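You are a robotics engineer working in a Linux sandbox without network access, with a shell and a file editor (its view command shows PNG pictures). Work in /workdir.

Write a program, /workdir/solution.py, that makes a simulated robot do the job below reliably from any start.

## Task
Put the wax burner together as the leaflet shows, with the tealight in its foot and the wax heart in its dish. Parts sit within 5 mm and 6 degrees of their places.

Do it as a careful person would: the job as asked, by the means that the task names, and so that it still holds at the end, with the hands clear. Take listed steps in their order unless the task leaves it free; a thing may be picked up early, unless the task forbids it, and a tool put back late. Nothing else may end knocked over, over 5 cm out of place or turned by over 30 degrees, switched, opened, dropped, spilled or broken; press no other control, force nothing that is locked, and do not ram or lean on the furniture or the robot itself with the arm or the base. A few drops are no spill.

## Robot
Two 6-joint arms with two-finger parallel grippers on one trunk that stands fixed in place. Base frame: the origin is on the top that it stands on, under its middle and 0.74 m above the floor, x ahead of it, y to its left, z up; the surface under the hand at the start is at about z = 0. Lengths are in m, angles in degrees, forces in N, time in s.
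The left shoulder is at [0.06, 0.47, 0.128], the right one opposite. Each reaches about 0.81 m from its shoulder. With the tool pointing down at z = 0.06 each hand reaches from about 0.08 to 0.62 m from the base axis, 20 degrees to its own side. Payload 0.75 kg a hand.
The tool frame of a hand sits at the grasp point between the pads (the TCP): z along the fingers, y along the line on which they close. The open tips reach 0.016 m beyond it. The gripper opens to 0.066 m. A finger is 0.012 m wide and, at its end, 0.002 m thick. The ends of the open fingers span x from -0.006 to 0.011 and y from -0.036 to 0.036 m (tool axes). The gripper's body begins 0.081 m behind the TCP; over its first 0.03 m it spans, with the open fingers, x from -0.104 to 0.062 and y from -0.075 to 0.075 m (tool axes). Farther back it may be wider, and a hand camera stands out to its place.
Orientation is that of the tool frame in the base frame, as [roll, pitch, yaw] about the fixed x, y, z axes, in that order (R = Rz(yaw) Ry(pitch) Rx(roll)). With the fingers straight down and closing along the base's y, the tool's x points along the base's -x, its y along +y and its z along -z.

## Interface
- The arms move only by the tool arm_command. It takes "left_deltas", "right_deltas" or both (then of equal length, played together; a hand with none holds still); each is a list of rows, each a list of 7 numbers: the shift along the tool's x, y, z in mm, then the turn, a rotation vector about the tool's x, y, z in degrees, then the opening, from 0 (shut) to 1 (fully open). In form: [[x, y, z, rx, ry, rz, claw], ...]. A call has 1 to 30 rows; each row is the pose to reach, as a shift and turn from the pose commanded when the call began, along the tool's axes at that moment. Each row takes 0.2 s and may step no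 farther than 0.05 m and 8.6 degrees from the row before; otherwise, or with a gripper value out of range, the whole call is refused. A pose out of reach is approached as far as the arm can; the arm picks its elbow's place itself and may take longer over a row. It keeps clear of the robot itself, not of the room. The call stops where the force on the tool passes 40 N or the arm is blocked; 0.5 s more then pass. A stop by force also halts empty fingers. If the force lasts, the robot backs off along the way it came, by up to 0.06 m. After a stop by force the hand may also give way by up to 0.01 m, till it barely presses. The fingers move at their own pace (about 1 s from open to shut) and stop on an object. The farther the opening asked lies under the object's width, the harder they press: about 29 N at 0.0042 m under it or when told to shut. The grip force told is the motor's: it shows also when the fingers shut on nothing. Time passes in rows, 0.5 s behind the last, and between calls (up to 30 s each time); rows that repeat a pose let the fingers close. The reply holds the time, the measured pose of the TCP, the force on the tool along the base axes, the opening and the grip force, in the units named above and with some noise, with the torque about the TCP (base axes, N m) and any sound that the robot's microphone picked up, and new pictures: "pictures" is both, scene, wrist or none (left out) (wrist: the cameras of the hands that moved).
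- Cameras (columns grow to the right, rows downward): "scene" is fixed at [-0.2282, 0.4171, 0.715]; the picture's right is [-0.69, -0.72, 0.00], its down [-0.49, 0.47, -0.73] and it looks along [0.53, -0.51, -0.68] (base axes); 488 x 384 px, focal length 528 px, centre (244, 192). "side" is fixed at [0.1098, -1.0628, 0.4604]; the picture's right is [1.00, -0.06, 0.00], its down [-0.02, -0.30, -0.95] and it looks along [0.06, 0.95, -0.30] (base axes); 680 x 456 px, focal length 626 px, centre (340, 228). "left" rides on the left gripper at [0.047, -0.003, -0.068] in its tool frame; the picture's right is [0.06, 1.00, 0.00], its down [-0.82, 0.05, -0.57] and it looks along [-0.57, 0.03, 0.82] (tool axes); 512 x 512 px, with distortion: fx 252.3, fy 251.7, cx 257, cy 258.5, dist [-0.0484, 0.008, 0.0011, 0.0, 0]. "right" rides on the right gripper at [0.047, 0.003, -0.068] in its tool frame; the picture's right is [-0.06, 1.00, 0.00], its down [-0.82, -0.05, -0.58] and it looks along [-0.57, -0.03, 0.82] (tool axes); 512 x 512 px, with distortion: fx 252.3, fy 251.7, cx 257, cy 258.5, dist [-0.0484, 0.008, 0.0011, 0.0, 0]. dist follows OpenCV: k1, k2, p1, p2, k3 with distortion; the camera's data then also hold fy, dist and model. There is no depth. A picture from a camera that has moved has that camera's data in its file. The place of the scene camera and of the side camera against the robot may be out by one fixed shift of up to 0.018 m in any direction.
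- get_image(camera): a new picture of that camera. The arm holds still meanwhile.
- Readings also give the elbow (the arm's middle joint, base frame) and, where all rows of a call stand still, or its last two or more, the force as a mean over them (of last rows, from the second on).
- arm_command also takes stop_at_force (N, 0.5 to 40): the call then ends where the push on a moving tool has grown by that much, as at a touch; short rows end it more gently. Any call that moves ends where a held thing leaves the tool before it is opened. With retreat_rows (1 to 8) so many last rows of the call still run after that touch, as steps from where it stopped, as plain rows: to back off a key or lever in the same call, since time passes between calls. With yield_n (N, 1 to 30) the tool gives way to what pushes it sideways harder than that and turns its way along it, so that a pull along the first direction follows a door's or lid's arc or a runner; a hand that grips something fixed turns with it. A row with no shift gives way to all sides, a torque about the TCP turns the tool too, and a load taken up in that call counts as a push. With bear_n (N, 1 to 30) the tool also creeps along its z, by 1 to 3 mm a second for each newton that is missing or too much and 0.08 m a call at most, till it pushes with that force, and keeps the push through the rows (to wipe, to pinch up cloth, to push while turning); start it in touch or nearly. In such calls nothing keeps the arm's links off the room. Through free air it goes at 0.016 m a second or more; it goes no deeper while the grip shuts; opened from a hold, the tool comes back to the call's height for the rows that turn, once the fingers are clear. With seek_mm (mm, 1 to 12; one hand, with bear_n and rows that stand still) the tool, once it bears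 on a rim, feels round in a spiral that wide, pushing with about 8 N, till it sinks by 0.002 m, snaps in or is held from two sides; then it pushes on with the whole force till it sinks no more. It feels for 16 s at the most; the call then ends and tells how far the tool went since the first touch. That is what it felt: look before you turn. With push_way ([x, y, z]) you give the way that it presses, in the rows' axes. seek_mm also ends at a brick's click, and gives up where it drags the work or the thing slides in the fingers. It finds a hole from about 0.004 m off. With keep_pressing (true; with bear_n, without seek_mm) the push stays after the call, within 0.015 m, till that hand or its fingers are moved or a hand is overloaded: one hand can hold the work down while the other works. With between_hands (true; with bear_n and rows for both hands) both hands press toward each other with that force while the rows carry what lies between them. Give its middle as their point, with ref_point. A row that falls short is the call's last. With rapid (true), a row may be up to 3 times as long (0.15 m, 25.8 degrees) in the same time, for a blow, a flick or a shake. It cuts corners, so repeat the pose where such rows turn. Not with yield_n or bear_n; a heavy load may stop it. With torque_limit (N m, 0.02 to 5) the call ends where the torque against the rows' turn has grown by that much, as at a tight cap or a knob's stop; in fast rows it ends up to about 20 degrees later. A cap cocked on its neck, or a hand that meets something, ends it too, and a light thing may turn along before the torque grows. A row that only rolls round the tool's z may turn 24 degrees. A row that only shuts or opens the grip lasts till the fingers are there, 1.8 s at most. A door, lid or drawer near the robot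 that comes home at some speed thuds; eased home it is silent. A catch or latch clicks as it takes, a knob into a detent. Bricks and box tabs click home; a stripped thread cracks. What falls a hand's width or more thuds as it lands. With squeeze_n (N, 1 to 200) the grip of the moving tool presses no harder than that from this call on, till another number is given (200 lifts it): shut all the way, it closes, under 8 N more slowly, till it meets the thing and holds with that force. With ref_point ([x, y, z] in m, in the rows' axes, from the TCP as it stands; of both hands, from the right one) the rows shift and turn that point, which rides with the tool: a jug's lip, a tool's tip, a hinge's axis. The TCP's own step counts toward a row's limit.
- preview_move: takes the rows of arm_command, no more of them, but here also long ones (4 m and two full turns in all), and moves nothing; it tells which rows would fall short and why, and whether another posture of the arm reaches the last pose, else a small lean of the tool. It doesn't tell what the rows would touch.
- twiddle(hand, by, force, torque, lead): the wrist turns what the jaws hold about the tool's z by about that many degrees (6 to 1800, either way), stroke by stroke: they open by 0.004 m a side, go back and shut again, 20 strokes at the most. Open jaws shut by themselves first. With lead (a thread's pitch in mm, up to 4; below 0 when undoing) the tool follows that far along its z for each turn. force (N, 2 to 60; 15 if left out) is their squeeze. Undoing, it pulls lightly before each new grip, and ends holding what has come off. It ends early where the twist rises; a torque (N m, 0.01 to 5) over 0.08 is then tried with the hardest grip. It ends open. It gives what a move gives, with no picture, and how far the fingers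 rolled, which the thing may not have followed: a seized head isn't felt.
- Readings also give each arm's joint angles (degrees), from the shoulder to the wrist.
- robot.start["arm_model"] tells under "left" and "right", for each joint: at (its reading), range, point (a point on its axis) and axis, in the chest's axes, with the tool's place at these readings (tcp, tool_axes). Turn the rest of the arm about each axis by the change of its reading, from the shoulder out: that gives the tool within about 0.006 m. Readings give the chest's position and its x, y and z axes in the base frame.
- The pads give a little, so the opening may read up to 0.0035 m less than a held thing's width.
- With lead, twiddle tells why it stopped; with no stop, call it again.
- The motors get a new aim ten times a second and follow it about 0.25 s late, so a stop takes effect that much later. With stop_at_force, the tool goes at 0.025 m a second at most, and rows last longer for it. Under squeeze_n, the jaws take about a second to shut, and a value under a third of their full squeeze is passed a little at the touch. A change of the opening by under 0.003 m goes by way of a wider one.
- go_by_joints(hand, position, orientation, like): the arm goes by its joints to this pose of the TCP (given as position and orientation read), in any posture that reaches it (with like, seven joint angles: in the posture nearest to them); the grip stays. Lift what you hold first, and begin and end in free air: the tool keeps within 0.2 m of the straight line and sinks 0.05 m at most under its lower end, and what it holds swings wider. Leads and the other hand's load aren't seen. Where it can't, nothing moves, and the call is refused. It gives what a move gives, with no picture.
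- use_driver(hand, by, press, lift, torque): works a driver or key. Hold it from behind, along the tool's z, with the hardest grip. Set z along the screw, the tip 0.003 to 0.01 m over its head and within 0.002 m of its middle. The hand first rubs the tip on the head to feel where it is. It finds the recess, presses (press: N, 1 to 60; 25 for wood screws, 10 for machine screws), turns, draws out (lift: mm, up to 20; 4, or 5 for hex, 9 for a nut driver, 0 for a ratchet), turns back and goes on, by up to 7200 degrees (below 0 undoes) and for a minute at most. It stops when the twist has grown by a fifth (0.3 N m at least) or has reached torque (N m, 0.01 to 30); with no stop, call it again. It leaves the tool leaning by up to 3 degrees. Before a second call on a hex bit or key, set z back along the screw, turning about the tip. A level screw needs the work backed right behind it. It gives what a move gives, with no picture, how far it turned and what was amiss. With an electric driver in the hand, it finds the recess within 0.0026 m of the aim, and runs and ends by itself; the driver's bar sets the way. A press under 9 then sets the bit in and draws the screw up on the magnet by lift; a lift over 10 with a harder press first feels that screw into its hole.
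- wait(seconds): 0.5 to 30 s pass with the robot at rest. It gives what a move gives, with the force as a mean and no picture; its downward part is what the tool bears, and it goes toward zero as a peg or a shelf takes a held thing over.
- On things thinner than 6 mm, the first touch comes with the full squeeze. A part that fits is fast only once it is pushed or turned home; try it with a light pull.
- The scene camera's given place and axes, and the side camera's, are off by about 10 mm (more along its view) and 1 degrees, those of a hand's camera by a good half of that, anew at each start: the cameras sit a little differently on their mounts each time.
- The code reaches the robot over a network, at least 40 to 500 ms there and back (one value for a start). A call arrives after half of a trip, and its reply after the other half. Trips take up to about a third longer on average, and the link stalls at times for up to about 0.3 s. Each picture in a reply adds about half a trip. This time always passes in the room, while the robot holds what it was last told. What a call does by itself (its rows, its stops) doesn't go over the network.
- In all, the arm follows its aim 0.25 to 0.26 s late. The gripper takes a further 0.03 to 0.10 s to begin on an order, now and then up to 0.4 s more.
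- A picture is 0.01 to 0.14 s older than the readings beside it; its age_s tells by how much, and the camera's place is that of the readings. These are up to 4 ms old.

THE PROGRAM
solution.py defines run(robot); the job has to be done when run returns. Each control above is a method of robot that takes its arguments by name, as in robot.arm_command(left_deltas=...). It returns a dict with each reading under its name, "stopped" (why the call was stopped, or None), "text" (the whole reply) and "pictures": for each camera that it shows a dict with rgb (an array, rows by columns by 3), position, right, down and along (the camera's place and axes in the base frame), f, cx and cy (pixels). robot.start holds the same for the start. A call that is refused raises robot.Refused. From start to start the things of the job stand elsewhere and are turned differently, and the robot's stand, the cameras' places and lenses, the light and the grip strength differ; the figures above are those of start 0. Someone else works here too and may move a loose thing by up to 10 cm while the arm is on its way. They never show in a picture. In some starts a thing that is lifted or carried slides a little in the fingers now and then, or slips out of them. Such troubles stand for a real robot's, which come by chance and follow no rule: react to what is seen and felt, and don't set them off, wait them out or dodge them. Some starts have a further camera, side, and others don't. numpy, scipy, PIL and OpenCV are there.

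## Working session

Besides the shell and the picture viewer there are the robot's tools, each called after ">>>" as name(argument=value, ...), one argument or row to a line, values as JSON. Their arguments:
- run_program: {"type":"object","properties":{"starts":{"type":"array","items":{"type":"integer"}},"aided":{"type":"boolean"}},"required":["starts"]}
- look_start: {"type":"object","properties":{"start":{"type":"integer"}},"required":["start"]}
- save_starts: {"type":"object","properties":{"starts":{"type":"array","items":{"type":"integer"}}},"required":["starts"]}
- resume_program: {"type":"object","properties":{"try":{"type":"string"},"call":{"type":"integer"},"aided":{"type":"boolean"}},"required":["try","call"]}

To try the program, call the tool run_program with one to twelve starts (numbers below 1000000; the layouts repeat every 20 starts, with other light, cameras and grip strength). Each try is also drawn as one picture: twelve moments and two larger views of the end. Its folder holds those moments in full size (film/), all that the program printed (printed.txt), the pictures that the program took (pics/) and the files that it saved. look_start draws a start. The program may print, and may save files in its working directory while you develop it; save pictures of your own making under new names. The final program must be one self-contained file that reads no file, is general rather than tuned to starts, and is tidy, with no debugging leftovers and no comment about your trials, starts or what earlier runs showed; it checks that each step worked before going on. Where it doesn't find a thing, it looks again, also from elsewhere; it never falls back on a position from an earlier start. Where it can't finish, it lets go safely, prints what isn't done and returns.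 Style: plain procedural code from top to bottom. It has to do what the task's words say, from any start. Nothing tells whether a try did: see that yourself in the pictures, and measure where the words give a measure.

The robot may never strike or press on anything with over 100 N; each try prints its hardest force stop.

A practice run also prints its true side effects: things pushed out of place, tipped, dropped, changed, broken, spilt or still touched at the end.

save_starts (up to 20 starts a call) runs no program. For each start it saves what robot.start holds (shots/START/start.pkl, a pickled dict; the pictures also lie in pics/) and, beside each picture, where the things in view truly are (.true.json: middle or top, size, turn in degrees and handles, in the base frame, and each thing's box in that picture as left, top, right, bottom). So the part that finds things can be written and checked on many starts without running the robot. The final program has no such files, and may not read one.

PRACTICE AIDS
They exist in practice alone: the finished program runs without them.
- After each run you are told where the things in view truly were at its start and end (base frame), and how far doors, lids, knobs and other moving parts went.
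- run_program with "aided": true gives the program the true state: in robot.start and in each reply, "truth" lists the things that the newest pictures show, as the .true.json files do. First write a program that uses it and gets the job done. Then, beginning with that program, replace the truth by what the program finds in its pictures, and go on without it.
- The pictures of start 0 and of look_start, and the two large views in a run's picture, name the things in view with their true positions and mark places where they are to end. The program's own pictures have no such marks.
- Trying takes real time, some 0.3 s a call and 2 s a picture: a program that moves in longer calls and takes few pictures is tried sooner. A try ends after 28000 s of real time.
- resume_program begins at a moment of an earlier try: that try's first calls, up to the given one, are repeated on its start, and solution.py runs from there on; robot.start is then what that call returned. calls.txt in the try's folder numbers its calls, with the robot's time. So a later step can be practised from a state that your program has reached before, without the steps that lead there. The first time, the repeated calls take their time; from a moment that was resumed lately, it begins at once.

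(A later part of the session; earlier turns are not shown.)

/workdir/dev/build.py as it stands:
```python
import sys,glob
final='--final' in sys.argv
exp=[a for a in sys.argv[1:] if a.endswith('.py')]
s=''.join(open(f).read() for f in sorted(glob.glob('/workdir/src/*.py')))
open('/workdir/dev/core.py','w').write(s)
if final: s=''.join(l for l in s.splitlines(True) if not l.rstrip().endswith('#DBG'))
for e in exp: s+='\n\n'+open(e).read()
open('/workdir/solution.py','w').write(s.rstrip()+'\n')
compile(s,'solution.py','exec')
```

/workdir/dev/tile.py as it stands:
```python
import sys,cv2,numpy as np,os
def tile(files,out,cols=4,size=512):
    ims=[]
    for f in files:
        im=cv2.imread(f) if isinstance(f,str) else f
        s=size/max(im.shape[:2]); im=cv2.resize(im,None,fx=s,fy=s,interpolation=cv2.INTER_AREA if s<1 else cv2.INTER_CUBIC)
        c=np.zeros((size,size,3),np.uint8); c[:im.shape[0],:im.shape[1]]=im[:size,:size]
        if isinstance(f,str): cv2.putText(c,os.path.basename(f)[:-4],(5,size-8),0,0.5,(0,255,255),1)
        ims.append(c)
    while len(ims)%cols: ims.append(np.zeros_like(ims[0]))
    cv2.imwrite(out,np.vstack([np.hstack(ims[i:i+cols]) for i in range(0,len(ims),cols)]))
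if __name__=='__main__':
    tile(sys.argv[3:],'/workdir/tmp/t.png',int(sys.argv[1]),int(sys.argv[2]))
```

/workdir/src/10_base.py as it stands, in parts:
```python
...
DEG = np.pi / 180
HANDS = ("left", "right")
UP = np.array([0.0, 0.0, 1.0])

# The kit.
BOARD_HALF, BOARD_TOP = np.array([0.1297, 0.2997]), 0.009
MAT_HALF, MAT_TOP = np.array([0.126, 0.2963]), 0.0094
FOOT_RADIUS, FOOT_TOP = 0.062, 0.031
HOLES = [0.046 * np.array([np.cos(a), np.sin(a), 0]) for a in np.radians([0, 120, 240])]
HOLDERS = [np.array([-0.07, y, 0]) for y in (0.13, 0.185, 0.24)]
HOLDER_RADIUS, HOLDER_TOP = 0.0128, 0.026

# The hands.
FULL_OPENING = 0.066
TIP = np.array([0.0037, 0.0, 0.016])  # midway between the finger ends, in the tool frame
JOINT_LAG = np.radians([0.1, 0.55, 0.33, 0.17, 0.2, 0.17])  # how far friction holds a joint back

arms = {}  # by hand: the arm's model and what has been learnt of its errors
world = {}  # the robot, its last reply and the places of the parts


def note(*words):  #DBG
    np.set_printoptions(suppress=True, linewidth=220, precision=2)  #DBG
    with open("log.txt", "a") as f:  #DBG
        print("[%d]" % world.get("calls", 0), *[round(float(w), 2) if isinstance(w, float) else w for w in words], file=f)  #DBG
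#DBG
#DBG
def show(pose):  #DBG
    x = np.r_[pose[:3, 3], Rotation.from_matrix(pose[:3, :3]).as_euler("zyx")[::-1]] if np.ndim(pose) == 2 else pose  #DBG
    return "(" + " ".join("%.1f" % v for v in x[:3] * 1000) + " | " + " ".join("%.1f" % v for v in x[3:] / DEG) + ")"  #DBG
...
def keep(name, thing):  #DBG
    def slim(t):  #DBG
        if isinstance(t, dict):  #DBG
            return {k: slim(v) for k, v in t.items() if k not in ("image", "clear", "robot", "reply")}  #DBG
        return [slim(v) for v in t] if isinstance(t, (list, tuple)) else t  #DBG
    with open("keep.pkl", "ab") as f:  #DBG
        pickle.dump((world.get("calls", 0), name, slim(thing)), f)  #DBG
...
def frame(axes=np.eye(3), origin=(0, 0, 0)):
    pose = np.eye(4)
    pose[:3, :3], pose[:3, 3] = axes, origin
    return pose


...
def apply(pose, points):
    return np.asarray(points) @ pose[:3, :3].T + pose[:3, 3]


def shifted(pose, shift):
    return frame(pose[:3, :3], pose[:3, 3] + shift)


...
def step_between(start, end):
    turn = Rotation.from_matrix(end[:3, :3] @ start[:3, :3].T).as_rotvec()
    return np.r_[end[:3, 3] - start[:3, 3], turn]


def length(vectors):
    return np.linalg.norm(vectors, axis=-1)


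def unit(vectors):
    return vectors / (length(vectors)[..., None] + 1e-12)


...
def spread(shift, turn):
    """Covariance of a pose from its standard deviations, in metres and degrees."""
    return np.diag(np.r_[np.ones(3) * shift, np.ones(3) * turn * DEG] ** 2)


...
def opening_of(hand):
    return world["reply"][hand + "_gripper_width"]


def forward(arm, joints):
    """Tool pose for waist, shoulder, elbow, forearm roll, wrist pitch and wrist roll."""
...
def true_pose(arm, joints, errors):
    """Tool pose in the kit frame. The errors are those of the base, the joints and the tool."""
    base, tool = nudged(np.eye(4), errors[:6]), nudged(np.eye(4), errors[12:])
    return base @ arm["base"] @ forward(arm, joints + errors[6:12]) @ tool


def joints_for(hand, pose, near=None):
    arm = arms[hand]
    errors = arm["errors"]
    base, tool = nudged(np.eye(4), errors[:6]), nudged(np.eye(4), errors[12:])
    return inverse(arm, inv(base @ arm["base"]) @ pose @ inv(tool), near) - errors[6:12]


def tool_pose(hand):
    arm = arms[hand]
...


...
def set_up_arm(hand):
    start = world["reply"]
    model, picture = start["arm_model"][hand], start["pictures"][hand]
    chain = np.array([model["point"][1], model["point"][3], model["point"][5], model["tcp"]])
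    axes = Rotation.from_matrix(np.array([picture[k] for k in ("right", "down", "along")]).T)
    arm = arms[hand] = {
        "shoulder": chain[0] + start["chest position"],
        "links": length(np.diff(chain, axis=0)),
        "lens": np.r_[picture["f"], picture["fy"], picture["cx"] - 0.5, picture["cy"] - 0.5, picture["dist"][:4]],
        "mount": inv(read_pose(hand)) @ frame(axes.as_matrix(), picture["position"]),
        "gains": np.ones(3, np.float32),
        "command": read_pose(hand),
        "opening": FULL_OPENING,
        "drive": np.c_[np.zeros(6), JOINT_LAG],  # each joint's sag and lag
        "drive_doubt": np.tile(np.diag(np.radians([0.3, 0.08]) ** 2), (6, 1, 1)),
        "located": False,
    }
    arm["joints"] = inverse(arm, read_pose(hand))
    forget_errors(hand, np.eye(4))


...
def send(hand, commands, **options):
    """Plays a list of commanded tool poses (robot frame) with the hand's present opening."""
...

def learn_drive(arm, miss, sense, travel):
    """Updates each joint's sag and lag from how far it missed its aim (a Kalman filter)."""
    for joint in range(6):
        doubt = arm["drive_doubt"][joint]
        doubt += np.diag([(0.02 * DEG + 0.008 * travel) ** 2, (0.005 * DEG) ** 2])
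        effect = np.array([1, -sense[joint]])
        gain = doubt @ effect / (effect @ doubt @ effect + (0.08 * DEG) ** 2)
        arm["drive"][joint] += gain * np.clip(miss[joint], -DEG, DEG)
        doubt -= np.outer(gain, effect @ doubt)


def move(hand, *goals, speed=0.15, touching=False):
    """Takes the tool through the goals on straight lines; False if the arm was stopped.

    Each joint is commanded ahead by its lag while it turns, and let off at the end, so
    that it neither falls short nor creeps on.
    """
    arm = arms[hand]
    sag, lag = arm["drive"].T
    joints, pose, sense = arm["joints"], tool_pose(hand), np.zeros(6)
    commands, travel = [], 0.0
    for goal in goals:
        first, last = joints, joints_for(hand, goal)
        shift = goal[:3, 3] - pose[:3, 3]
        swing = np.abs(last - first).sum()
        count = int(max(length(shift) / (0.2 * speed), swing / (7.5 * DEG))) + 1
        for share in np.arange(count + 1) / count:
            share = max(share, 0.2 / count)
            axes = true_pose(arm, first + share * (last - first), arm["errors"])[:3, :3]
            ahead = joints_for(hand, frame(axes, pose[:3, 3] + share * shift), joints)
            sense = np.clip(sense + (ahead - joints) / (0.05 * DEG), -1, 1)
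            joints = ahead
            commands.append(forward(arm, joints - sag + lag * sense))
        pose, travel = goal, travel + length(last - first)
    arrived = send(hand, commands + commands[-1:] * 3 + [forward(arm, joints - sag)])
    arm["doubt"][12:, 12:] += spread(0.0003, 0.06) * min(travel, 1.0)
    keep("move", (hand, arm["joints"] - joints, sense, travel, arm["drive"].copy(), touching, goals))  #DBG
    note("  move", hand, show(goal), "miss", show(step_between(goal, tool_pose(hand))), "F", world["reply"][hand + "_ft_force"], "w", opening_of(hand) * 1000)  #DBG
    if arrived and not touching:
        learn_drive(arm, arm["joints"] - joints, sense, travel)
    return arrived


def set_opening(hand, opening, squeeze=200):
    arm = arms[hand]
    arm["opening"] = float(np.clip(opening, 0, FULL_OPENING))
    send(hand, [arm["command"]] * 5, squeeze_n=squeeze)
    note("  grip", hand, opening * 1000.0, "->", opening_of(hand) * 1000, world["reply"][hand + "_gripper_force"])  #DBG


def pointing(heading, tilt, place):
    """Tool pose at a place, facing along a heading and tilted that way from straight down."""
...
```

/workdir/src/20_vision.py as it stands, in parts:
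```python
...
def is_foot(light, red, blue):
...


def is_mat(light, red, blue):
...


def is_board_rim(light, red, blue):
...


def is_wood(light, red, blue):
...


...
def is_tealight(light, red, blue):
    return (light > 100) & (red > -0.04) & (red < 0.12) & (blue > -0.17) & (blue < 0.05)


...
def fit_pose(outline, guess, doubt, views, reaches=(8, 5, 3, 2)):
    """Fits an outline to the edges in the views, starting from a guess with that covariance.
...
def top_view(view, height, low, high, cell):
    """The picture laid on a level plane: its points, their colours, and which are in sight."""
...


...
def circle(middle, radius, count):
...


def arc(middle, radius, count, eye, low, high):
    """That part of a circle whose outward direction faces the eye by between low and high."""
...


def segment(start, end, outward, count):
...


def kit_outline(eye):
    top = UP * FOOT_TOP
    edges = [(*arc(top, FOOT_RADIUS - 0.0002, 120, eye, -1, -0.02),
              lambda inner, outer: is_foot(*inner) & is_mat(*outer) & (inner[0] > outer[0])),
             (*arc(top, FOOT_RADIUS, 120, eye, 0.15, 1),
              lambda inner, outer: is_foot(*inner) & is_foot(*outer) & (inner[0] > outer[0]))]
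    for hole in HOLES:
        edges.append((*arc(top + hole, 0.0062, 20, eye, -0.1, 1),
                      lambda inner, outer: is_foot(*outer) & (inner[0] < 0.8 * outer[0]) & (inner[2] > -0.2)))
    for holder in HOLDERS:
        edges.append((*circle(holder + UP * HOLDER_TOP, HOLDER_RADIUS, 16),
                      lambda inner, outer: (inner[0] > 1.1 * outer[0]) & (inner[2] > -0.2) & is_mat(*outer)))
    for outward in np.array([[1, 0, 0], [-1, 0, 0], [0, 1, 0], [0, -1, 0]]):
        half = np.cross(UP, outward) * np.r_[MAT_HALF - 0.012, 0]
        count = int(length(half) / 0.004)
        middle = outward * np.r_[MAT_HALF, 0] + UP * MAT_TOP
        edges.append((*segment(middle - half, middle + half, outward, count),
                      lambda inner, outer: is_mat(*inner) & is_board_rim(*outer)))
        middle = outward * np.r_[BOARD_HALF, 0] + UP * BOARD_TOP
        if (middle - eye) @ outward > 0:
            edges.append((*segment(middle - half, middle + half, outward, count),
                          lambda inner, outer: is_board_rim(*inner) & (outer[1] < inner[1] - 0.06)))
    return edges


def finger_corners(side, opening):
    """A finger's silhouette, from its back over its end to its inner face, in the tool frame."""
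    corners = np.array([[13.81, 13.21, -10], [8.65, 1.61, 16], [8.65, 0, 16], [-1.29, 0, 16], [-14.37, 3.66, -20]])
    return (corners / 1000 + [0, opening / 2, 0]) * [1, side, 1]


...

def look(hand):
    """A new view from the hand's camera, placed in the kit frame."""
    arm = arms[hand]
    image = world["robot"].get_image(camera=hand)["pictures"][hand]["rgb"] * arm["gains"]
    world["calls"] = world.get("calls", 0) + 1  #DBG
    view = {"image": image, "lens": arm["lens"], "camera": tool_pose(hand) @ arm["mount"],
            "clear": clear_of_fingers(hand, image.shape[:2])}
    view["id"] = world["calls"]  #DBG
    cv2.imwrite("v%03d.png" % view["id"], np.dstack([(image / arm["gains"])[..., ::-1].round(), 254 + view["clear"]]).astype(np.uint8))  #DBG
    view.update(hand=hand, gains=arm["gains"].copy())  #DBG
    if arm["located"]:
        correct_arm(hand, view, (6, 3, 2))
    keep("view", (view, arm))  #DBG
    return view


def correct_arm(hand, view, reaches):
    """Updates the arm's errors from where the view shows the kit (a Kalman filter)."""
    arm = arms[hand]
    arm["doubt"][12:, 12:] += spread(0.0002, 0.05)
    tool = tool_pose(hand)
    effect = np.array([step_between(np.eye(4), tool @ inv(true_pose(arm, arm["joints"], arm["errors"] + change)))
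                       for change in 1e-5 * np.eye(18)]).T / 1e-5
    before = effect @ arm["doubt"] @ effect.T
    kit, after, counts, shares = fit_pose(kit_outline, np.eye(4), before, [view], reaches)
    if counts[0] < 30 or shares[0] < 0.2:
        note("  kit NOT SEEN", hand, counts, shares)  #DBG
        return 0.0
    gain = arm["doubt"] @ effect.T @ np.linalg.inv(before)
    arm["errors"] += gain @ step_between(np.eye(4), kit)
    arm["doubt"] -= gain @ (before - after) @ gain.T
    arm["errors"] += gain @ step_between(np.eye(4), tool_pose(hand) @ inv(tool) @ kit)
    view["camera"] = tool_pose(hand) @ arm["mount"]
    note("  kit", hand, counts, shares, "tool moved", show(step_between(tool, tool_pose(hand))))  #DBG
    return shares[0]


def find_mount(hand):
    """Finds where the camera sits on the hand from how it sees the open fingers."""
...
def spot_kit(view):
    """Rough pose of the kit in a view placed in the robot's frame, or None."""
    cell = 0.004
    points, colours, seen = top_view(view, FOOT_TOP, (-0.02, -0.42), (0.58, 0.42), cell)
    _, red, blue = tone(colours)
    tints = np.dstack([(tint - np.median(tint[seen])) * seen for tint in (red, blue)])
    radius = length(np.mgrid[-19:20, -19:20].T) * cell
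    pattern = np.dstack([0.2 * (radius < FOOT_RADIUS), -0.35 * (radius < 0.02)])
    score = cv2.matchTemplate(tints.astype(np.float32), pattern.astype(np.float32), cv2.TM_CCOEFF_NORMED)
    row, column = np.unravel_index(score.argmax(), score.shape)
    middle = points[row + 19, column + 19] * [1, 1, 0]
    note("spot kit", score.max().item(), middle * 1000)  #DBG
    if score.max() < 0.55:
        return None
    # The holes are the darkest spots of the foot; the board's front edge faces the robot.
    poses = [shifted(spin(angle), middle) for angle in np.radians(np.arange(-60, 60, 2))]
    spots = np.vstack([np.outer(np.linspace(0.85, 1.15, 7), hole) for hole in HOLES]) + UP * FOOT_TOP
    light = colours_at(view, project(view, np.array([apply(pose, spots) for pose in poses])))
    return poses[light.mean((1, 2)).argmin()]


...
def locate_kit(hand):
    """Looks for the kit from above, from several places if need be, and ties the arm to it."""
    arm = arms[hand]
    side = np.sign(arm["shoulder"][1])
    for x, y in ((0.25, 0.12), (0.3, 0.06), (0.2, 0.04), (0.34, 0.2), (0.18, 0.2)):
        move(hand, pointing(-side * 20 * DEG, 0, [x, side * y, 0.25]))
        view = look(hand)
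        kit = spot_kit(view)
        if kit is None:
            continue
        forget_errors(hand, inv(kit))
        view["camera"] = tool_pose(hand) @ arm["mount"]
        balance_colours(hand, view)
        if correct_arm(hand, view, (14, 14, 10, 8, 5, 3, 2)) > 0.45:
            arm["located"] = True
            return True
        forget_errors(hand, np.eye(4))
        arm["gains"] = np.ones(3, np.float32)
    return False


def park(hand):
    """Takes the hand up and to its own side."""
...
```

View /workdir/tmp/t.png

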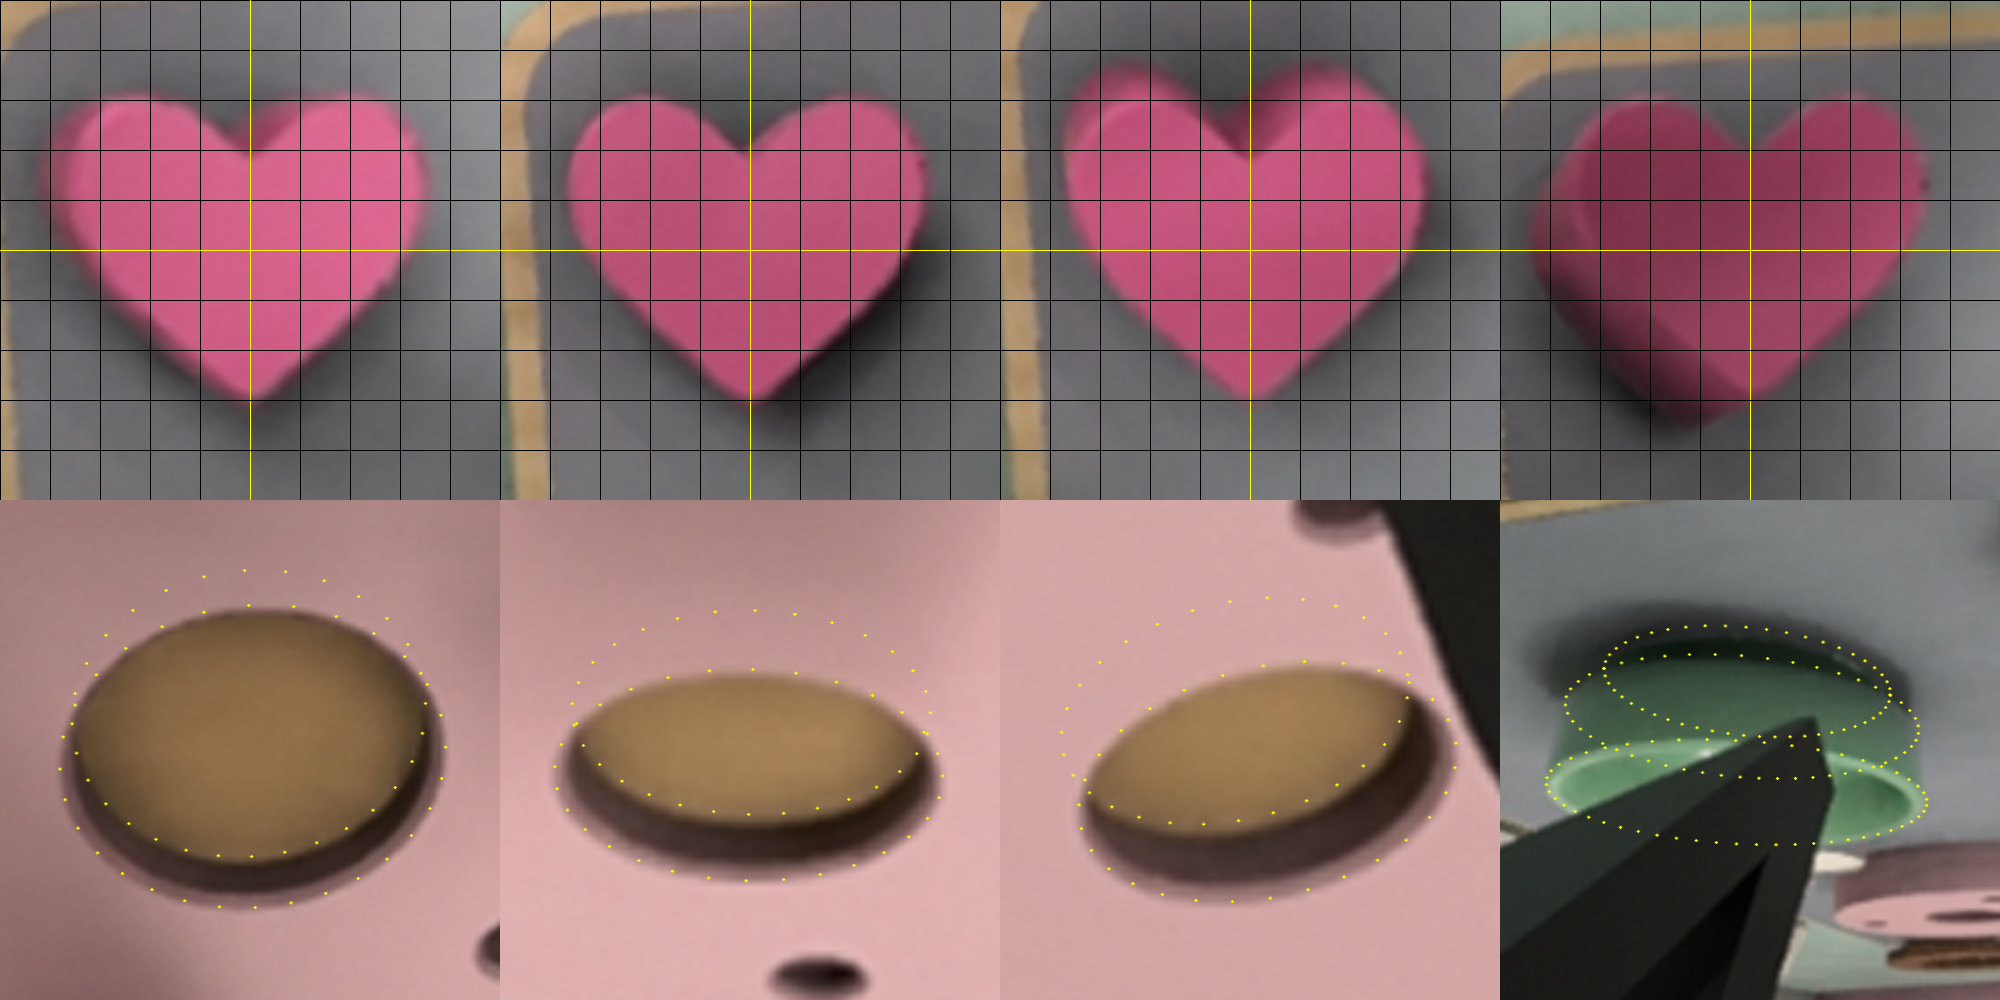

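```bash
cd /workdir/dev && python3 tile.py 4 400 ../runs/002_start0/pics/0{03,06,08,10,14,16,18,20}_left.png ../runs/002_start0/pics/0{24,27,29}_right.png ../runs/002_start0/pics/030_side.png
```

```text
(no output)
```

View /workdir/tmp/t.png

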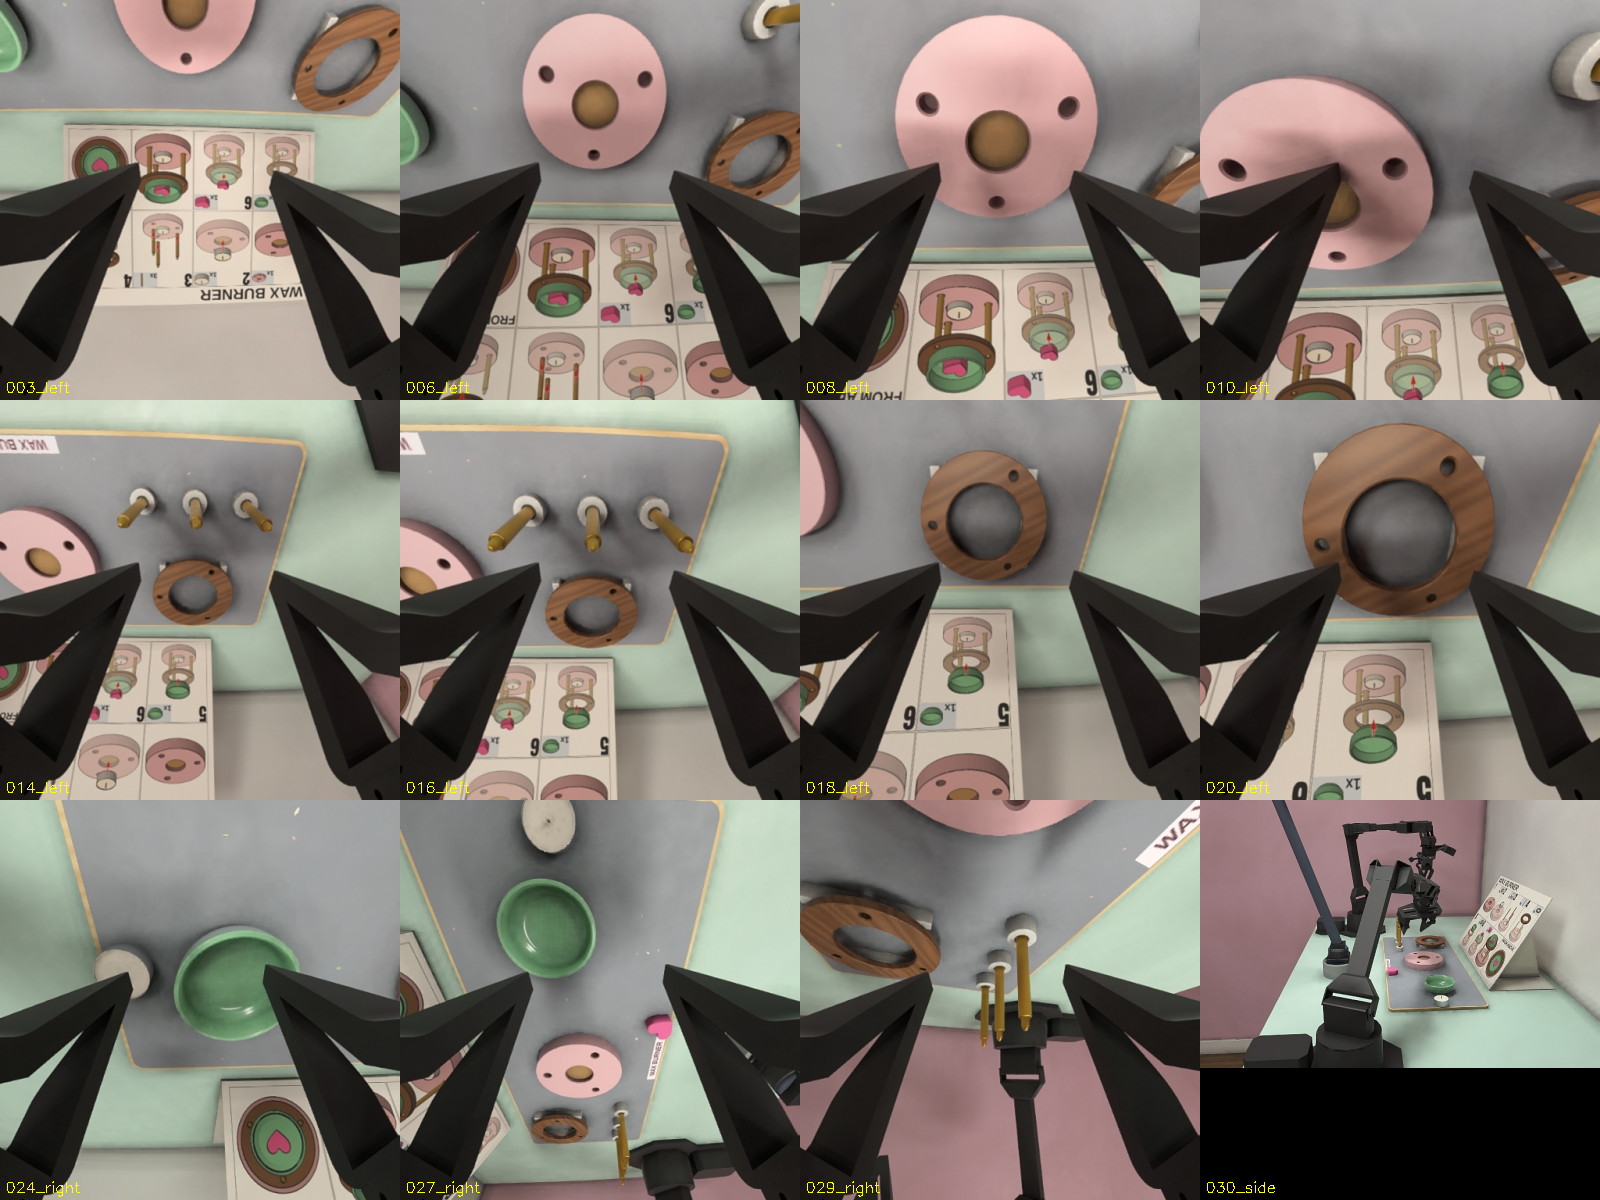

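```bash
cd /workdir
python3 - <<'E'
import re
s=open('src/10_base.py').read()
s=s.replace('''FOOT_RADIUS, FOOT_TOP = 0.062, 0.031
HOLES = [0.046 * np.array([np.cos(a), np.sin(a), 0]) for a in np.radians([0, 120, 240])]
HOLDERS = [np.array([-0.07, y, 0]) for y in (0.13, 0.185, 0.24)]
HOLDER_RADIUS, HOLDER_TOP = 0.0128, 0.026
''','''HOLDERS = [np.array([-0.07, y, 0]) for y in (0.13, 0.185, 0.24)]
HOLDER_RADIUS, HOLDER_TOP = 0.0128, 0.026
RESTS = [np.array([x, y, 0]) for x in np.linspace(0.012, 0.088, 13) for y in (0.141, 0.229)]  # bars under the ring
REST_RADIUS, REST_TOP = 0.008, 0.023
LEAFLET_EDGE, LEAFLET_LEAN = 0.15, 35 * DEG
POST_RADIUS = 0.055  # the robot's middle post

# The parts. Each has its origin in the middle of its underside.
RADIUS = {"foot": 0.062, "tealight": 0.019, "leg": 0.005, "ring": 0.056, "dish": 0.042, "heart": 0.02}
HEIGHT = {"foot": 0.022, "tealight": 0.016, "leg": 0.096, "ring": 0.008, "dish": 0.029, "heart": 0.016}
HOLES = [0.046 * np.array([np.cos(a), np.sin(a), 0]) for a in np.radians([0, 120, 240])]  # in foot and ring
RECESS_RADIUS, RECESS_DEPTH = 0.0208, 0.007
RING_INSIDE = 0.034
PIN_RADIUS, PIN_LENGTH = 0.0032, 0.011
DISH_STEP = 0.008  # height of the narrow base that sinks into the ring
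HALF_HEART = np.array([[-15.3, 0], [-11.3, -5], [-7, -10], [-2.7, -14], [1.3, -16.5], [6, -17.7], [10.3, -17.1],
                       [13.7, -14.7], [15.1, -10.8], [14.5, -7], [12.4, -3.5], [9.5, 0]]) / 1000
''')
s=s.replace('# The kit.\n','# The board and what stands around it.\n')
a=s.index('def learn_drive'); b=s.index('def set_opening')
s=s[:a]+'''def move(hand, *goals, speed=0.15, touching=False):
    """Takes the tool through the goals on straight lines; False if the arm was stopped.

    Each joint is commanded ahead by its lag while it turns, and let off at the end, so
    that it neither falls short nor creeps on.
    """
    arm = arms[hand]
    joints, pose, sense = arm["joints"], tool_pose(hand), np.zeros(6)
    commands, travel = [], 0.0
    for goal in goals:
        first, last = joints, joints_for(hand, goal)
        shift = goal[:3, 3] - pose[:3, 3]
        swing = np.abs(last - first).sum()
        count = int(max(length(shift) / (0.2 * speed), swing / (7.5 * DEG))) + 1
        for share in np.arange(count + 1) / count:
            share = max(share, 0.2 / count)
            axes = true_pose(arm, first + share * (last - first), arm["errors"])[:3, :3]
            ahead = joints_for(hand, frame(axes, pose[:3, 3] + share * shift), joints)
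            sense = np.clip(sense + (ahead - joints) / (0.05 * DEG), -1, 1)
            joints = ahead
            commands.append(forward(arm, joints - arm["sag"] + JOINT_LAG * sense))
        pose, travel = goal, travel + length(last - first)
    arrived = send(hand, commands + commands[-1:] * 3 + [forward(arm, joints - arm["sag"])])
    arm["doubt"][12:, 12:] += spread(0.0003, 0.06) * min(travel, 1.0)
    keep("move", (hand, arm["joints"] - joints, sense, travel, arm["sag"].copy(), touching, goals))  #DBG
    note("  move", hand, show(goal), "miss", show(step_between(goal, tool_pose(hand))), "F", world["reply"][hand + "_ft_force"], "w", opening_of(hand) * 1000)  #DBG
    if arrived and not touching:
        arm["sag"] += 0.25 * np.clip(arm["joints"] - joints, -0.4 * DEG, 0.4 * DEG)
    return arrived


def settle(hand, goal, tolerance, point=TIP):
    """Lets the joints creep, pushed just short of their friction, till a point of the tool is at its goal."""
    arm = arms[hand]
    aim, push = joints_for(hand, goal, arm["joints"]), np.zeros(6)
    trace = []  #DBG
    for _ in range(14):
        trace.append(np.r_[apply(tool_pose(hand), point) - apply(goal, point), aim - arm["joints"], world["reply"]["clock"]])  #DBG
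        if length((apply(tool_pose(hand), point) - apply(goal, point)) / tolerance) < 1:
            break
        miss = np.clip(aim - arm["joints"], -DEG, DEG)
        push = np.clip(push * (push * miss > 0) + 0.3 * miss, -0.5 * DEG, 0.5 * DEG)
        lead = np.clip(8 * miss, -0.9 * JOINT_LAG, 0.9 * JOINT_LAG) + miss + push
        if not send(hand, [forward(arm, arm["joints"] - arm["sag"] + lead)] * 5 + [forward(arm, aim - arm["sag"])]):
            break
    keep("settle", np.array(trace))  #DBG
    note("  settle", len(trace), trace[0][:3] * 1000, "->", trace[-1][:3] * 1000)  #DBG


'''+s[b:]
s=s.replace('''        "drive": np.c_[np.zeros(6), JOINT_LAG],  # each joint's sag and lag
        "drive_doubt": np.tile(np.diag(np.radians([0.3, 0.08]) ** 2), (6, 1, 1)),
''','''        "sag": np.zeros(6),
''')
s=s.replace("np.radians([0.1, 0.55, 0.33, 0.17, 0.2, 0.17])","np.radians([0.11, 0.55, 0.28, 0.17, 0.2, 0.17])")
open('src/10_base.py','w').write(s)

s=open('src/20_vision.py').read()
a=s.index('def kit_outline'); b=s.index('def finger_corners')
s=s[:a]+'''def border_of(colour):
    return lambda inner, outer: colour(*inner) & ~colour(*outer)


def silhouette(eye, lower, upper, rule, sides=4):
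    """Silhouette of the solid between two closed level curves."""
    (bottom, outward, along), top = lower, upper[0]
    wall = unit(np.cross(along, top - bottom))
    facing = ((eye - top) * wall).sum(1) > 0
    edges = []
    for points, face in ((top, UP), (bottom, -UP)):
        chosen = facing != ((eye - points[0]) @ face > 0)
        edges.append((points[chosen], wall[chosen] + face, along[chosen], rule))
    for index in np.flatnonzero(facing != np.roll(facing, 1)) if sides else ():
        edges.append((*segment(bottom[index], top[index], outward[index], sides), rule))
    return edges


def board_outline(eye):
    edges = [(*circle(holder + UP * HOLDER_TOP, HOLDER_RADIUS, 16),
              lambda inner, outer: (inner[0] > 1.1 * outer[0]) & (inner[2] > -0.2) & is_mat(*outer))
             for holder in HOLDERS]
    for outward in np.array([[1, 0, 0], [-1, 0, 0], [0, 1, 0], [0, -1, 0]]):
        half = np.cross(UP, outward) * np.r_[MAT_HALF - 0.012, 0]
        count = int(length(half) / 0.004)
        middle = outward * np.r_[MAT_HALF, 0] + UP * MAT_TOP
        edges.append((*segment(middle - half, middle + half, outward, count),
                      lambda inner, outer: is_mat(*inner) & is_board_rim(*outer)))
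        middle = outward * np.r_[BOARD_HALF, 0] + UP * BOARD_TOP
        if (middle - eye) @ outward > 0:
            edges.append((*segment(middle - half, middle + half, outward, count),
                          lambda inner, outer: is_board_rim(*inner) & (outer[1] < inner[1] - 0.06)))
    return edges


def foot_outline(eye):
    top = UP * HEIGHT["foot"]
    edges = [(*arc(top, RADIUS["foot"] - 0.0002, 120, eye, -1, -0.02),
              lambda inner, outer: is_foot(*inner) & is_mat(*outer) & (inner[0] > outer[0])),
             (*arc(top, RADIUS["foot"], 120, eye, 0.15, 1),
              lambda inner, outer: is_foot(*inner) & is_foot(*outer) & (inner[0] > outer[0]))]
    for hole in HOLES:
        edges.append((*arc(top + hole, 0.0062, 20, eye, -0.1, 1),
                      lambda inner, outer: is_foot(*outer) & (inner[0] < 0.8 * outer[0]) & (inner[2] > -0.2)))
    return edges


def kit_outline(eye):
    """The board with the foot in its middle."""
    lift = UP * BOARD_TOP
    return board_outline(eye) + [(points + lift, *rest) for points, *rest in foot_outline(eye - lift)]


def tealight_outline(eye):
    top = circle(UP * HEIGHT["tealight"], RADIUS["tealight"] - 0.0004, 60)
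    return [(*top, lambda inner, outer: is_tealight(*inner) & (~is_tealight(*outer) | (inner[0] > 1.2 * outer[0])))]


def leg_outline(eye):
    shoulder, brass = UP * (HEIGHT["leg"] - PIN_LENGTH), border_of(is_brass)
    shaft = silhouette(eye, circle(0 * UP, RADIUS["leg"], 36), circle(shoulder, RADIUS["leg"], 36), brass, 30)
    pin = silhouette(eye, circle(shoulder, PIN_RADIUS, 24), circle(shoulder + UP * 0.009, PIN_RADIUS, 24), brass, 5)
    return shaft + pin[:1] + pin[2:]


def ring_outline(eye):
    top, wood = UP * HEIGHT["ring"], border_of(is_wood)
    edges = silhouette(eye, circle(0 * UP, RADIUS["ring"], 100), circle(top, RADIUS["ring"], 100), wood, 0)
    points, outward, along = circle(0 * UP, RING_INSIDE, 60)
    edges += silhouette(eye, (points, -outward, -along), (points + top,), wood, 0)
    for hole in HOLES:
        edges.append((*circle(top + hole, 0.004, 14),
                      lambda inner, outer: is_wood(*outer) & ((inner[0] < 0.75 * outer[0]) | ~is_wood(*inner))))
    return edges


def dish_outline(eye):
    return silhouette(eye, circle(UP * DISH_STEP, 0.0385, 100), circle(UP * 0.0285, 0.0418, 100), border_of(is_dish))


def heart_outline(eye):
    corners = np.c_[np.vstack([HALF_HEART, HALF_HEART[-2::-1] * [1, -1]]), np.zeros(2 * len(HALF_HEART) - 1)]
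    sides = [segment(a, b, unit(np.cross(b - a, UP)), 3) for a, b in zip(corners, corners[1:])]
    points, outward, along = (np.vstack(column) for column in zip(*sides))
    return silhouette(eye, (points, outward, along), (points + UP * HEIGHT["heart"],), border_of(is_heart))


OUTLINE = {"foot": foot_outline, "tealight": tealight_outline, "leg": leg_outline,
           "ring": ring_outline, "dish": dish_outline, "heart": heart_outline}
COLOUR = {"foot": is_foot, "tealight": is_tealight, "leg": is_brass,
          "ring": is_wood, "dish": is_dish, "heart": is_heart}


'''+s[b:]
s=s.replace('''    return (light > 100) & (red > -0.04) & (red < 0.12) & (blue > -0.17) & (blue < 0.05)''',
'''    return (light > 70) & (red > -0.02) & (red < 0.16) & (blue > -0.2) & ((blue < -0.025) | (light > 235))''')
s=s.replace('correct_arm(hand, view, (6, 3, 2))','correct_arm(hand, view, landmarks, (6, 3, 2))').replace('def look(hand):','def look(hand, landmarks=board_outline):')
s=s.replace('def correct_arm(hand, view, reaches):','def correct_arm(hand, view, landmarks, reaches):').replace('fit_pose(kit_outline, np.eye(4), before','fit_pose(landmarks, np.eye(4), before')
s=s.replace('correct_arm(hand, view, (14,','correct_arm(hand, view, kit_outline, (14,')
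s=s.replace('''    cell = 0.004
    points, colours, seen = top_view(view, FOOT_TOP,''','''    cell, height = 0.004, BOARD_TOP + HEIGHT["foot"]
    points, colours, seen = top_view(view, height,''').replace('FOOT_RADIUS','RADIUS["foot"]').replace('UP * FOOT_TOP','UP * height')
open('src/20_vision.py','w').write(s)
E
cat > dev/exp6.py <<'E'
def run(robot):
    world.update(robot=robot,reply=robot.start)
    T=robot.start['truth']
    F=np.array([t for t in T if t['name']=='wax burner board'][0]['centre'])*[1,1,0]
    keep('truth',(T,F))
    for h in HANDS: set_up_arm(h)
    for h in HANDS: park(h); find_mount(h)
    rs=np.random.RandomState(1)
    for h in HANDS:
        note(h,'located',locate_kit(h),F)
        arm=arms[h]; side=np.sign(arm['shoulder'][1])
        for x,y,z,head,tilt in((0.22,0.12,0.17,60,20),(0.33,0.14,0.17,100,5),(0.17,0.12,0.24,0,0),(0.3,0.14,0.25,0,0),(0.3,0.3,0.22,20,-10),(0.17,0.27,0.22,0,0)):
            P=arm['base']@pointing(-side*head*DEG,tilt*DEG,[x,side*y,z])
            move(h,P); keep('survey',look(h,kit_outline))
        if h=='left':
            P=arm['base']@pointing(-side*60*DEG,25*DEG,[0.27,0.03,0.16]); move(h,P); settle(h,P,np.array([.0003,.0003,.001]),np.array([.035,0,.065]))
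            P=shifted(P,rs.randn(3)*.002-UP*.01); move(h,P,speed=.03); settle(h,P,np.array([.0003,.0003,.001]),np.array([.035,0,.065]))
            P=shifted(P,rs.randn(3)*.0007); settle(h,P,np.array([.0003,.0003,.001]),np.array([.035,0,.065]))
        park(h)
E
python3 dev/build.py dev/exp6.py
```

```text
(no output)
```

>>> run_program(
  starts=[1,3,7,11,13,18],
  aided=true,
)

```text
start 1: the program ran to its end; ended at 169 s after 65 calls; force stops 0; side effects: none; picture: runs/008_start1/film.png
truly, at the start (base frame, m): white tealight middle [0.343, 0.104, 0.017], turned 64.0 degrees; brass leg middle [0.153, 0.17, 0.058], turned -90.0 degrees; brass leg middle [0.153, 0.225, 0.058], turned -90.0 degrees; brass leg middle [0.153, 0.28, 0.058], turned -90.0 degrees; wooden ring middle [0.273, 0.225, 0.027], turned -60.0 degrees; green wax dish middle [0.232, -0.267, 0.022], turned -147.0 degrees; large pink wax heart middle [0.113, -0.216, 0.017], turned 121.0 degrees; wax burner leaflet middle [0.483, 0.04, 0.133], turned -90.0 degrees; burner foot middle [0.223, 0.04, 0.02], turned -90.0 degrees; wax burner board middle [0.223, 0.04, 0.013], turned -90.0 degrees
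truly, at the end (base frame, m): white tealight middle [0.343, 0.104, 0.017], turned 64.0 degrees; brass leg middle [0.153, 0.17, 0.058], turned -90.0 degrees; brass leg middle [0.153, 0.225, 0.058], turned -90.0 degrees; brass leg middle [0.153, 0.28, 0.058], turned -90.0 degrees; wooden ring middle [0.273, 0.225, 0.027], turned -60.0 degrees; green wax dish middle [0.232, -0.267, 0.022], turned -147.0 degrees; large pink wax heart middle [0.113, -0.216, 0.017], turned 121.0 degrees; burner foot middle [0.223, 0.04, 0.02], turned -90.0 degrees; wax burner board middle [0.223, 0.04, 0.013], turned -90.0 degrees; wax burner leaflet middle [0.483, 0.04, 0.133], turned -90.0 degrees

start 3: the program ran to its end; ended at 166 s after 63 calls; force stops 0; side effects: none; picture: runs/008_start3/film.png
truly, at the start (base frame, m): white tealight middle [0.347, -0.008, 0.017], turned 43.0 degrees; brass leg middle [0.153, 0.17, 0.058], turned -90.0 degrees; brass leg middle [0.153, 0.225, 0.058], turned -90.0 degrees; brass leg middle [0.153, 0.28, 0.058], turned -90.0 degrees; wooden ring middle [0.273, 0.225, 0.027], turned -60.0 degrees; green wax dish middle [0.279, -0.211, 0.024], turned 71.0 degrees; large pink wax heart middle [0.087, -0.184, 0.015], turned 44.0 degrees; burner foot middle [0.223, 0.04, 0.02], turned -90.0 degrees; wax burner leaflet middle [0.483, 0.04, 0.133], turned -90.0 degrees; wax burner board middle [0.223, 0.04, 0.013], turned -90.0 degrees
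truly, at the end (base frame, m): white tealight middle [0.347, -0.008, 0.017], turned 43.0 degrees; brass leg middle [0.153, 0.17, 0.058], turned -90.0 degrees; brass leg middle [0.153, 0.225, 0.058], turned -90.0 degrees; brass leg middle [0.153, 0.28, 0.058], turned -90.0 degrees; wooden ring middle [0.273, 0.225, 0.027], turned -60.0 degrees; green wax dish middle [0.279, -0.211, 0.024], turned 71.0 degrees; large pink wax heart middle [0.087, -0.184, 0.015], turned 44.0 degrees; burner foot middle [0.223, 0.04, 0.02], turned -90.0 degrees; wax burner board middle [0.223, 0.04, 0.013], turned -90.0 degrees; wax burner leaflet middle [0.483, 0.04, 0.133], turned -90.0 degrees

start 7: the program ran to its end; ended at 155 s after 60 calls; force stops 0; side effects: none; picture: runs/008_start7/film.png
truly, at the start (base frame, m): white tealight middle [0.138, 0.042, 0.015], turned -120.0 degrees; brass leg middle [0.203, 0.07, 0.058], turned -90.0 degrees; brass leg middle [0.203, 0.125, 0.058], turned -90.0 degrees; brass leg middle [0.203, 0.18, 0.058], turned -90.0 degrees; wooden ring middle [0.323, 0.125, 0.027], turned -60.0 degrees; green wax dish middle [0.293, -0.29, 0.024], turned -76.0 degrees; large pink wax heart middle [0.184, -0.353, 0.017], turned -92.0 degrees; burner foot middle [0.273, -0.06, 0.02], turned -90.0 degrees; wax burner board middle [0.273, -0.06, 0.013], turned -90.0 degrees; wax burner leaflet middle [0.529, -0.052, 0.133], turned -91.0 degrees
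truly, at the end (base frame, m): white tealight middle [0.138, 0.042, 0.015], turned -120.0 degrees; brass leg middle [0.203, 0.07, 0.058], turned -90.0 degrees; brass leg middle [0.203, 0.125, 0.058], turned -90.0 degrees; brass leg middle [0.203, 0.18, 0.058], turned -90.0 degrees; wooden ring middle [0.323, 0.125, 0.027], turned -60.0 degrees; green wax dish middle [0.293, -0.29, 0.024], turned -76.0 degrees; large pink wax heart middle [0.184, -0.353, 0.017], turned -92.0 degrees; burner foot middle [0.273, -0.06, 0.02], turned -90.0 degrees; wax burner board middle [0.273, -0.06, 0.013], turned -90.0 degrees; wax burner leaflet middle [0.529, -0.052, 0.133], turned -91.0 degrees

start 11: the program ran to its end; ended at 177 s after 76 calls; force stops 0; side effects: none; picture: runs/008_start11/film.png
truly, at the start (base frame, m): white tealight middle [0.136, 0.165, 0.014], turned -27.0 degrees; brass leg middle [0.203, 0.12, 0.058], turned -90.0 degrees; brass leg middle [0.203, 0.175, 0.058], turned -90.0 degrees; brass leg middle [0.203, 0.23, 0.058], turned -90.0 degrees; wooden ring middle [0.323, 0.175, 0.027], turned -60.0 degrees; green wax dish middle [0.338, -0.253, 0.024], turned 34.0 degrees; large pink wax heart middle [0.156, -0.155, 0.017], turned 180.0 degrees; burner foot middle [0.273, -0.01, 0.02], turned -90.0 degrees; wax burner board middle [0.273, -0.01, 0.013], turned -90.0 degrees; wax burner leaflet middle [0.527, 0.046, 0.133], turned -92.0 degrees
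truly, at the end (base frame, m): white tealight middle [0.136, 0.165, 0.014], turned -27.0 degrees; brass leg middle [0.203, 0.12, 0.058], turned -90.0 degrees; brass leg middle [0.203, 0.175, 0.058], turned -90.0 degrees; brass leg middle [0.203, 0.23, 0.058], turned -90.0 degrees; wooden ring middle [0.323, 0.175, 0.027], turned -60.0 degrees; green wax dish middle [0.338, -0.253, 0.024], turned 34.0 degrees; large pink wax heart middle [0.156, -0.155, 0.017], turned 180.0 degrees; burner foot middle [0.273, -0.01, 0.02], turned -90.0 degrees; wax burner board middle [0.273, -0.01, 0.013], turned -90.0 degrees; wax burner leaflet middle [0.527, 0.046, 0.133], turned -92.0 degrees

start 13: the program ran to its end; ended at 179 s after 69 calls; force stops 0; side effects: none; picture: runs/008_start13/film.png
truly, at the start (base frame, m): white tealight middle [0.159, -0.005, 0.017], turned -30.0 degrees; brass leg middle [0.203, 0.22, 0.058], turned -90.0 degrees; brass leg middle [0.203, 0.275, 0.058], turned -90.0 degrees; brass leg middle [0.203, 0.33, 0.058], turned -90.0 degrees; wooden ring middle [0.323, 0.275, 0.027], turned -60.0 degrees; green wax dish middle [0.338, -0.18, 0.024], turned 66.0 degrees; large pink wax heart middle [0.109, 0.098, 0.008], turned -33.0 degrees; burner foot middle [0.273, 0.09, 0.02], turned -90.0 degrees; wax burner board middle [0.273, 0.09, 0.013], turned -90.0 degrees
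truly, at the end (base frame, m): white tealight middle [0.159, -0.005, 0.017], turned -30.0 degrees; brass leg middle [0.203, 0.22, 0.058], turned -90.0 degrees; brass leg middle [0.203, 0.275, 0.058], turned -90.0 degrees; brass leg middle [0.203, 0.33, 0.058], turned -90.0 degrees; wooden ring middle [0.323, 0.275, 0.027], turned -60.0 degrees; green wax dish middle [0.338, -0.18, 0.024], turned 66.0 degrees; large pink wax heart middle [0.109, 0.098, 0.008], turned -33.0 degrees; burner foot middle [0.273, 0.09, 0.02], turned -90.0 degrees; wax burner board middle [0.273, 0.09, 0.013], turned -90.0 degrees; wax burner leaflet middle [0.526, 0.111, 0.133], turned -91.0 degrees

start 18: the program crashed; ended at 63 s after 21 calls; force stops 0; side effects: none; picture: runs/008_start18/film.png
truly, at the start (base frame, m): white tealight middle [0.203, -0.095, 0.017], turned 176.0 degrees; brass leg middle [0.253, 0.07, 0.058], turned -90.0 degrees; brass leg middle [0.253, 0.125, 0.058], turned -90.0 degrees; brass leg middle [0.253, 0.18, 0.058], turned -90.0 degrees; wooden ring middle [0.373, 0.125, 0.027], turned -60.0 degrees; green wax dish middle [0.415, -0.193, 0.024], turned 96.0 degrees; large pink wax heart middle [0.426, -0.105, 0.017], turned -157.0 degrees; burner foot middle [0.323, -0.06, 0.02], turned -90.0 degrees; wax burner board middle [0.323, -0.06, 0.013], turned -90.0 degrees; wax burner leaflet middle [0.578, -0.074, 0.133], turned -90.0 degrees
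truly, at the end (base frame, m): white tealight middle [0.203, -0.095, 0.017], turned 176.0 degrees; brass leg middle [0.253, 0.07, 0.058], turned -90.0 degrees; brass leg middle [0.253, 0.125, 0.058], turned -90.0 degrees; brass leg middle [0.253, 0.18, 0.058], turned -90.0 degrees; wooden ring middle [0.373, 0.125, 0.027], turned -60.0 degrees; green wax dish middle [0.415, -0.193, 0.024], turned 96.0 degrees; large pink wax heart middle [0.426, -0.105, 0.017], turned -157.0 degrees; burner foot middle [0.323, -0.06, 0.02], turned -90.0 degrees; wax burner board middle [0.323, -0.06, 0.013], turned -90.0 degrees
Traceback (most recent call last):
  File "solution.py", line 702, in run
    move(h,P); keep('survey',look(h,kit_outline))
    ~~~~^^^^^
  File "solution.py", line 256, in move
    arrived = send(hand, commands + commands[-1:] * 3 + [forward(arm, joints - arm["sag"])])
  File "solution.py", line 229, in send
    arm["command"] = forward(arm, arm["joints"] - arm["drive"][:, 0])
                                                  ~~~^^^^^^^^^
KeyError: 'drive'
```

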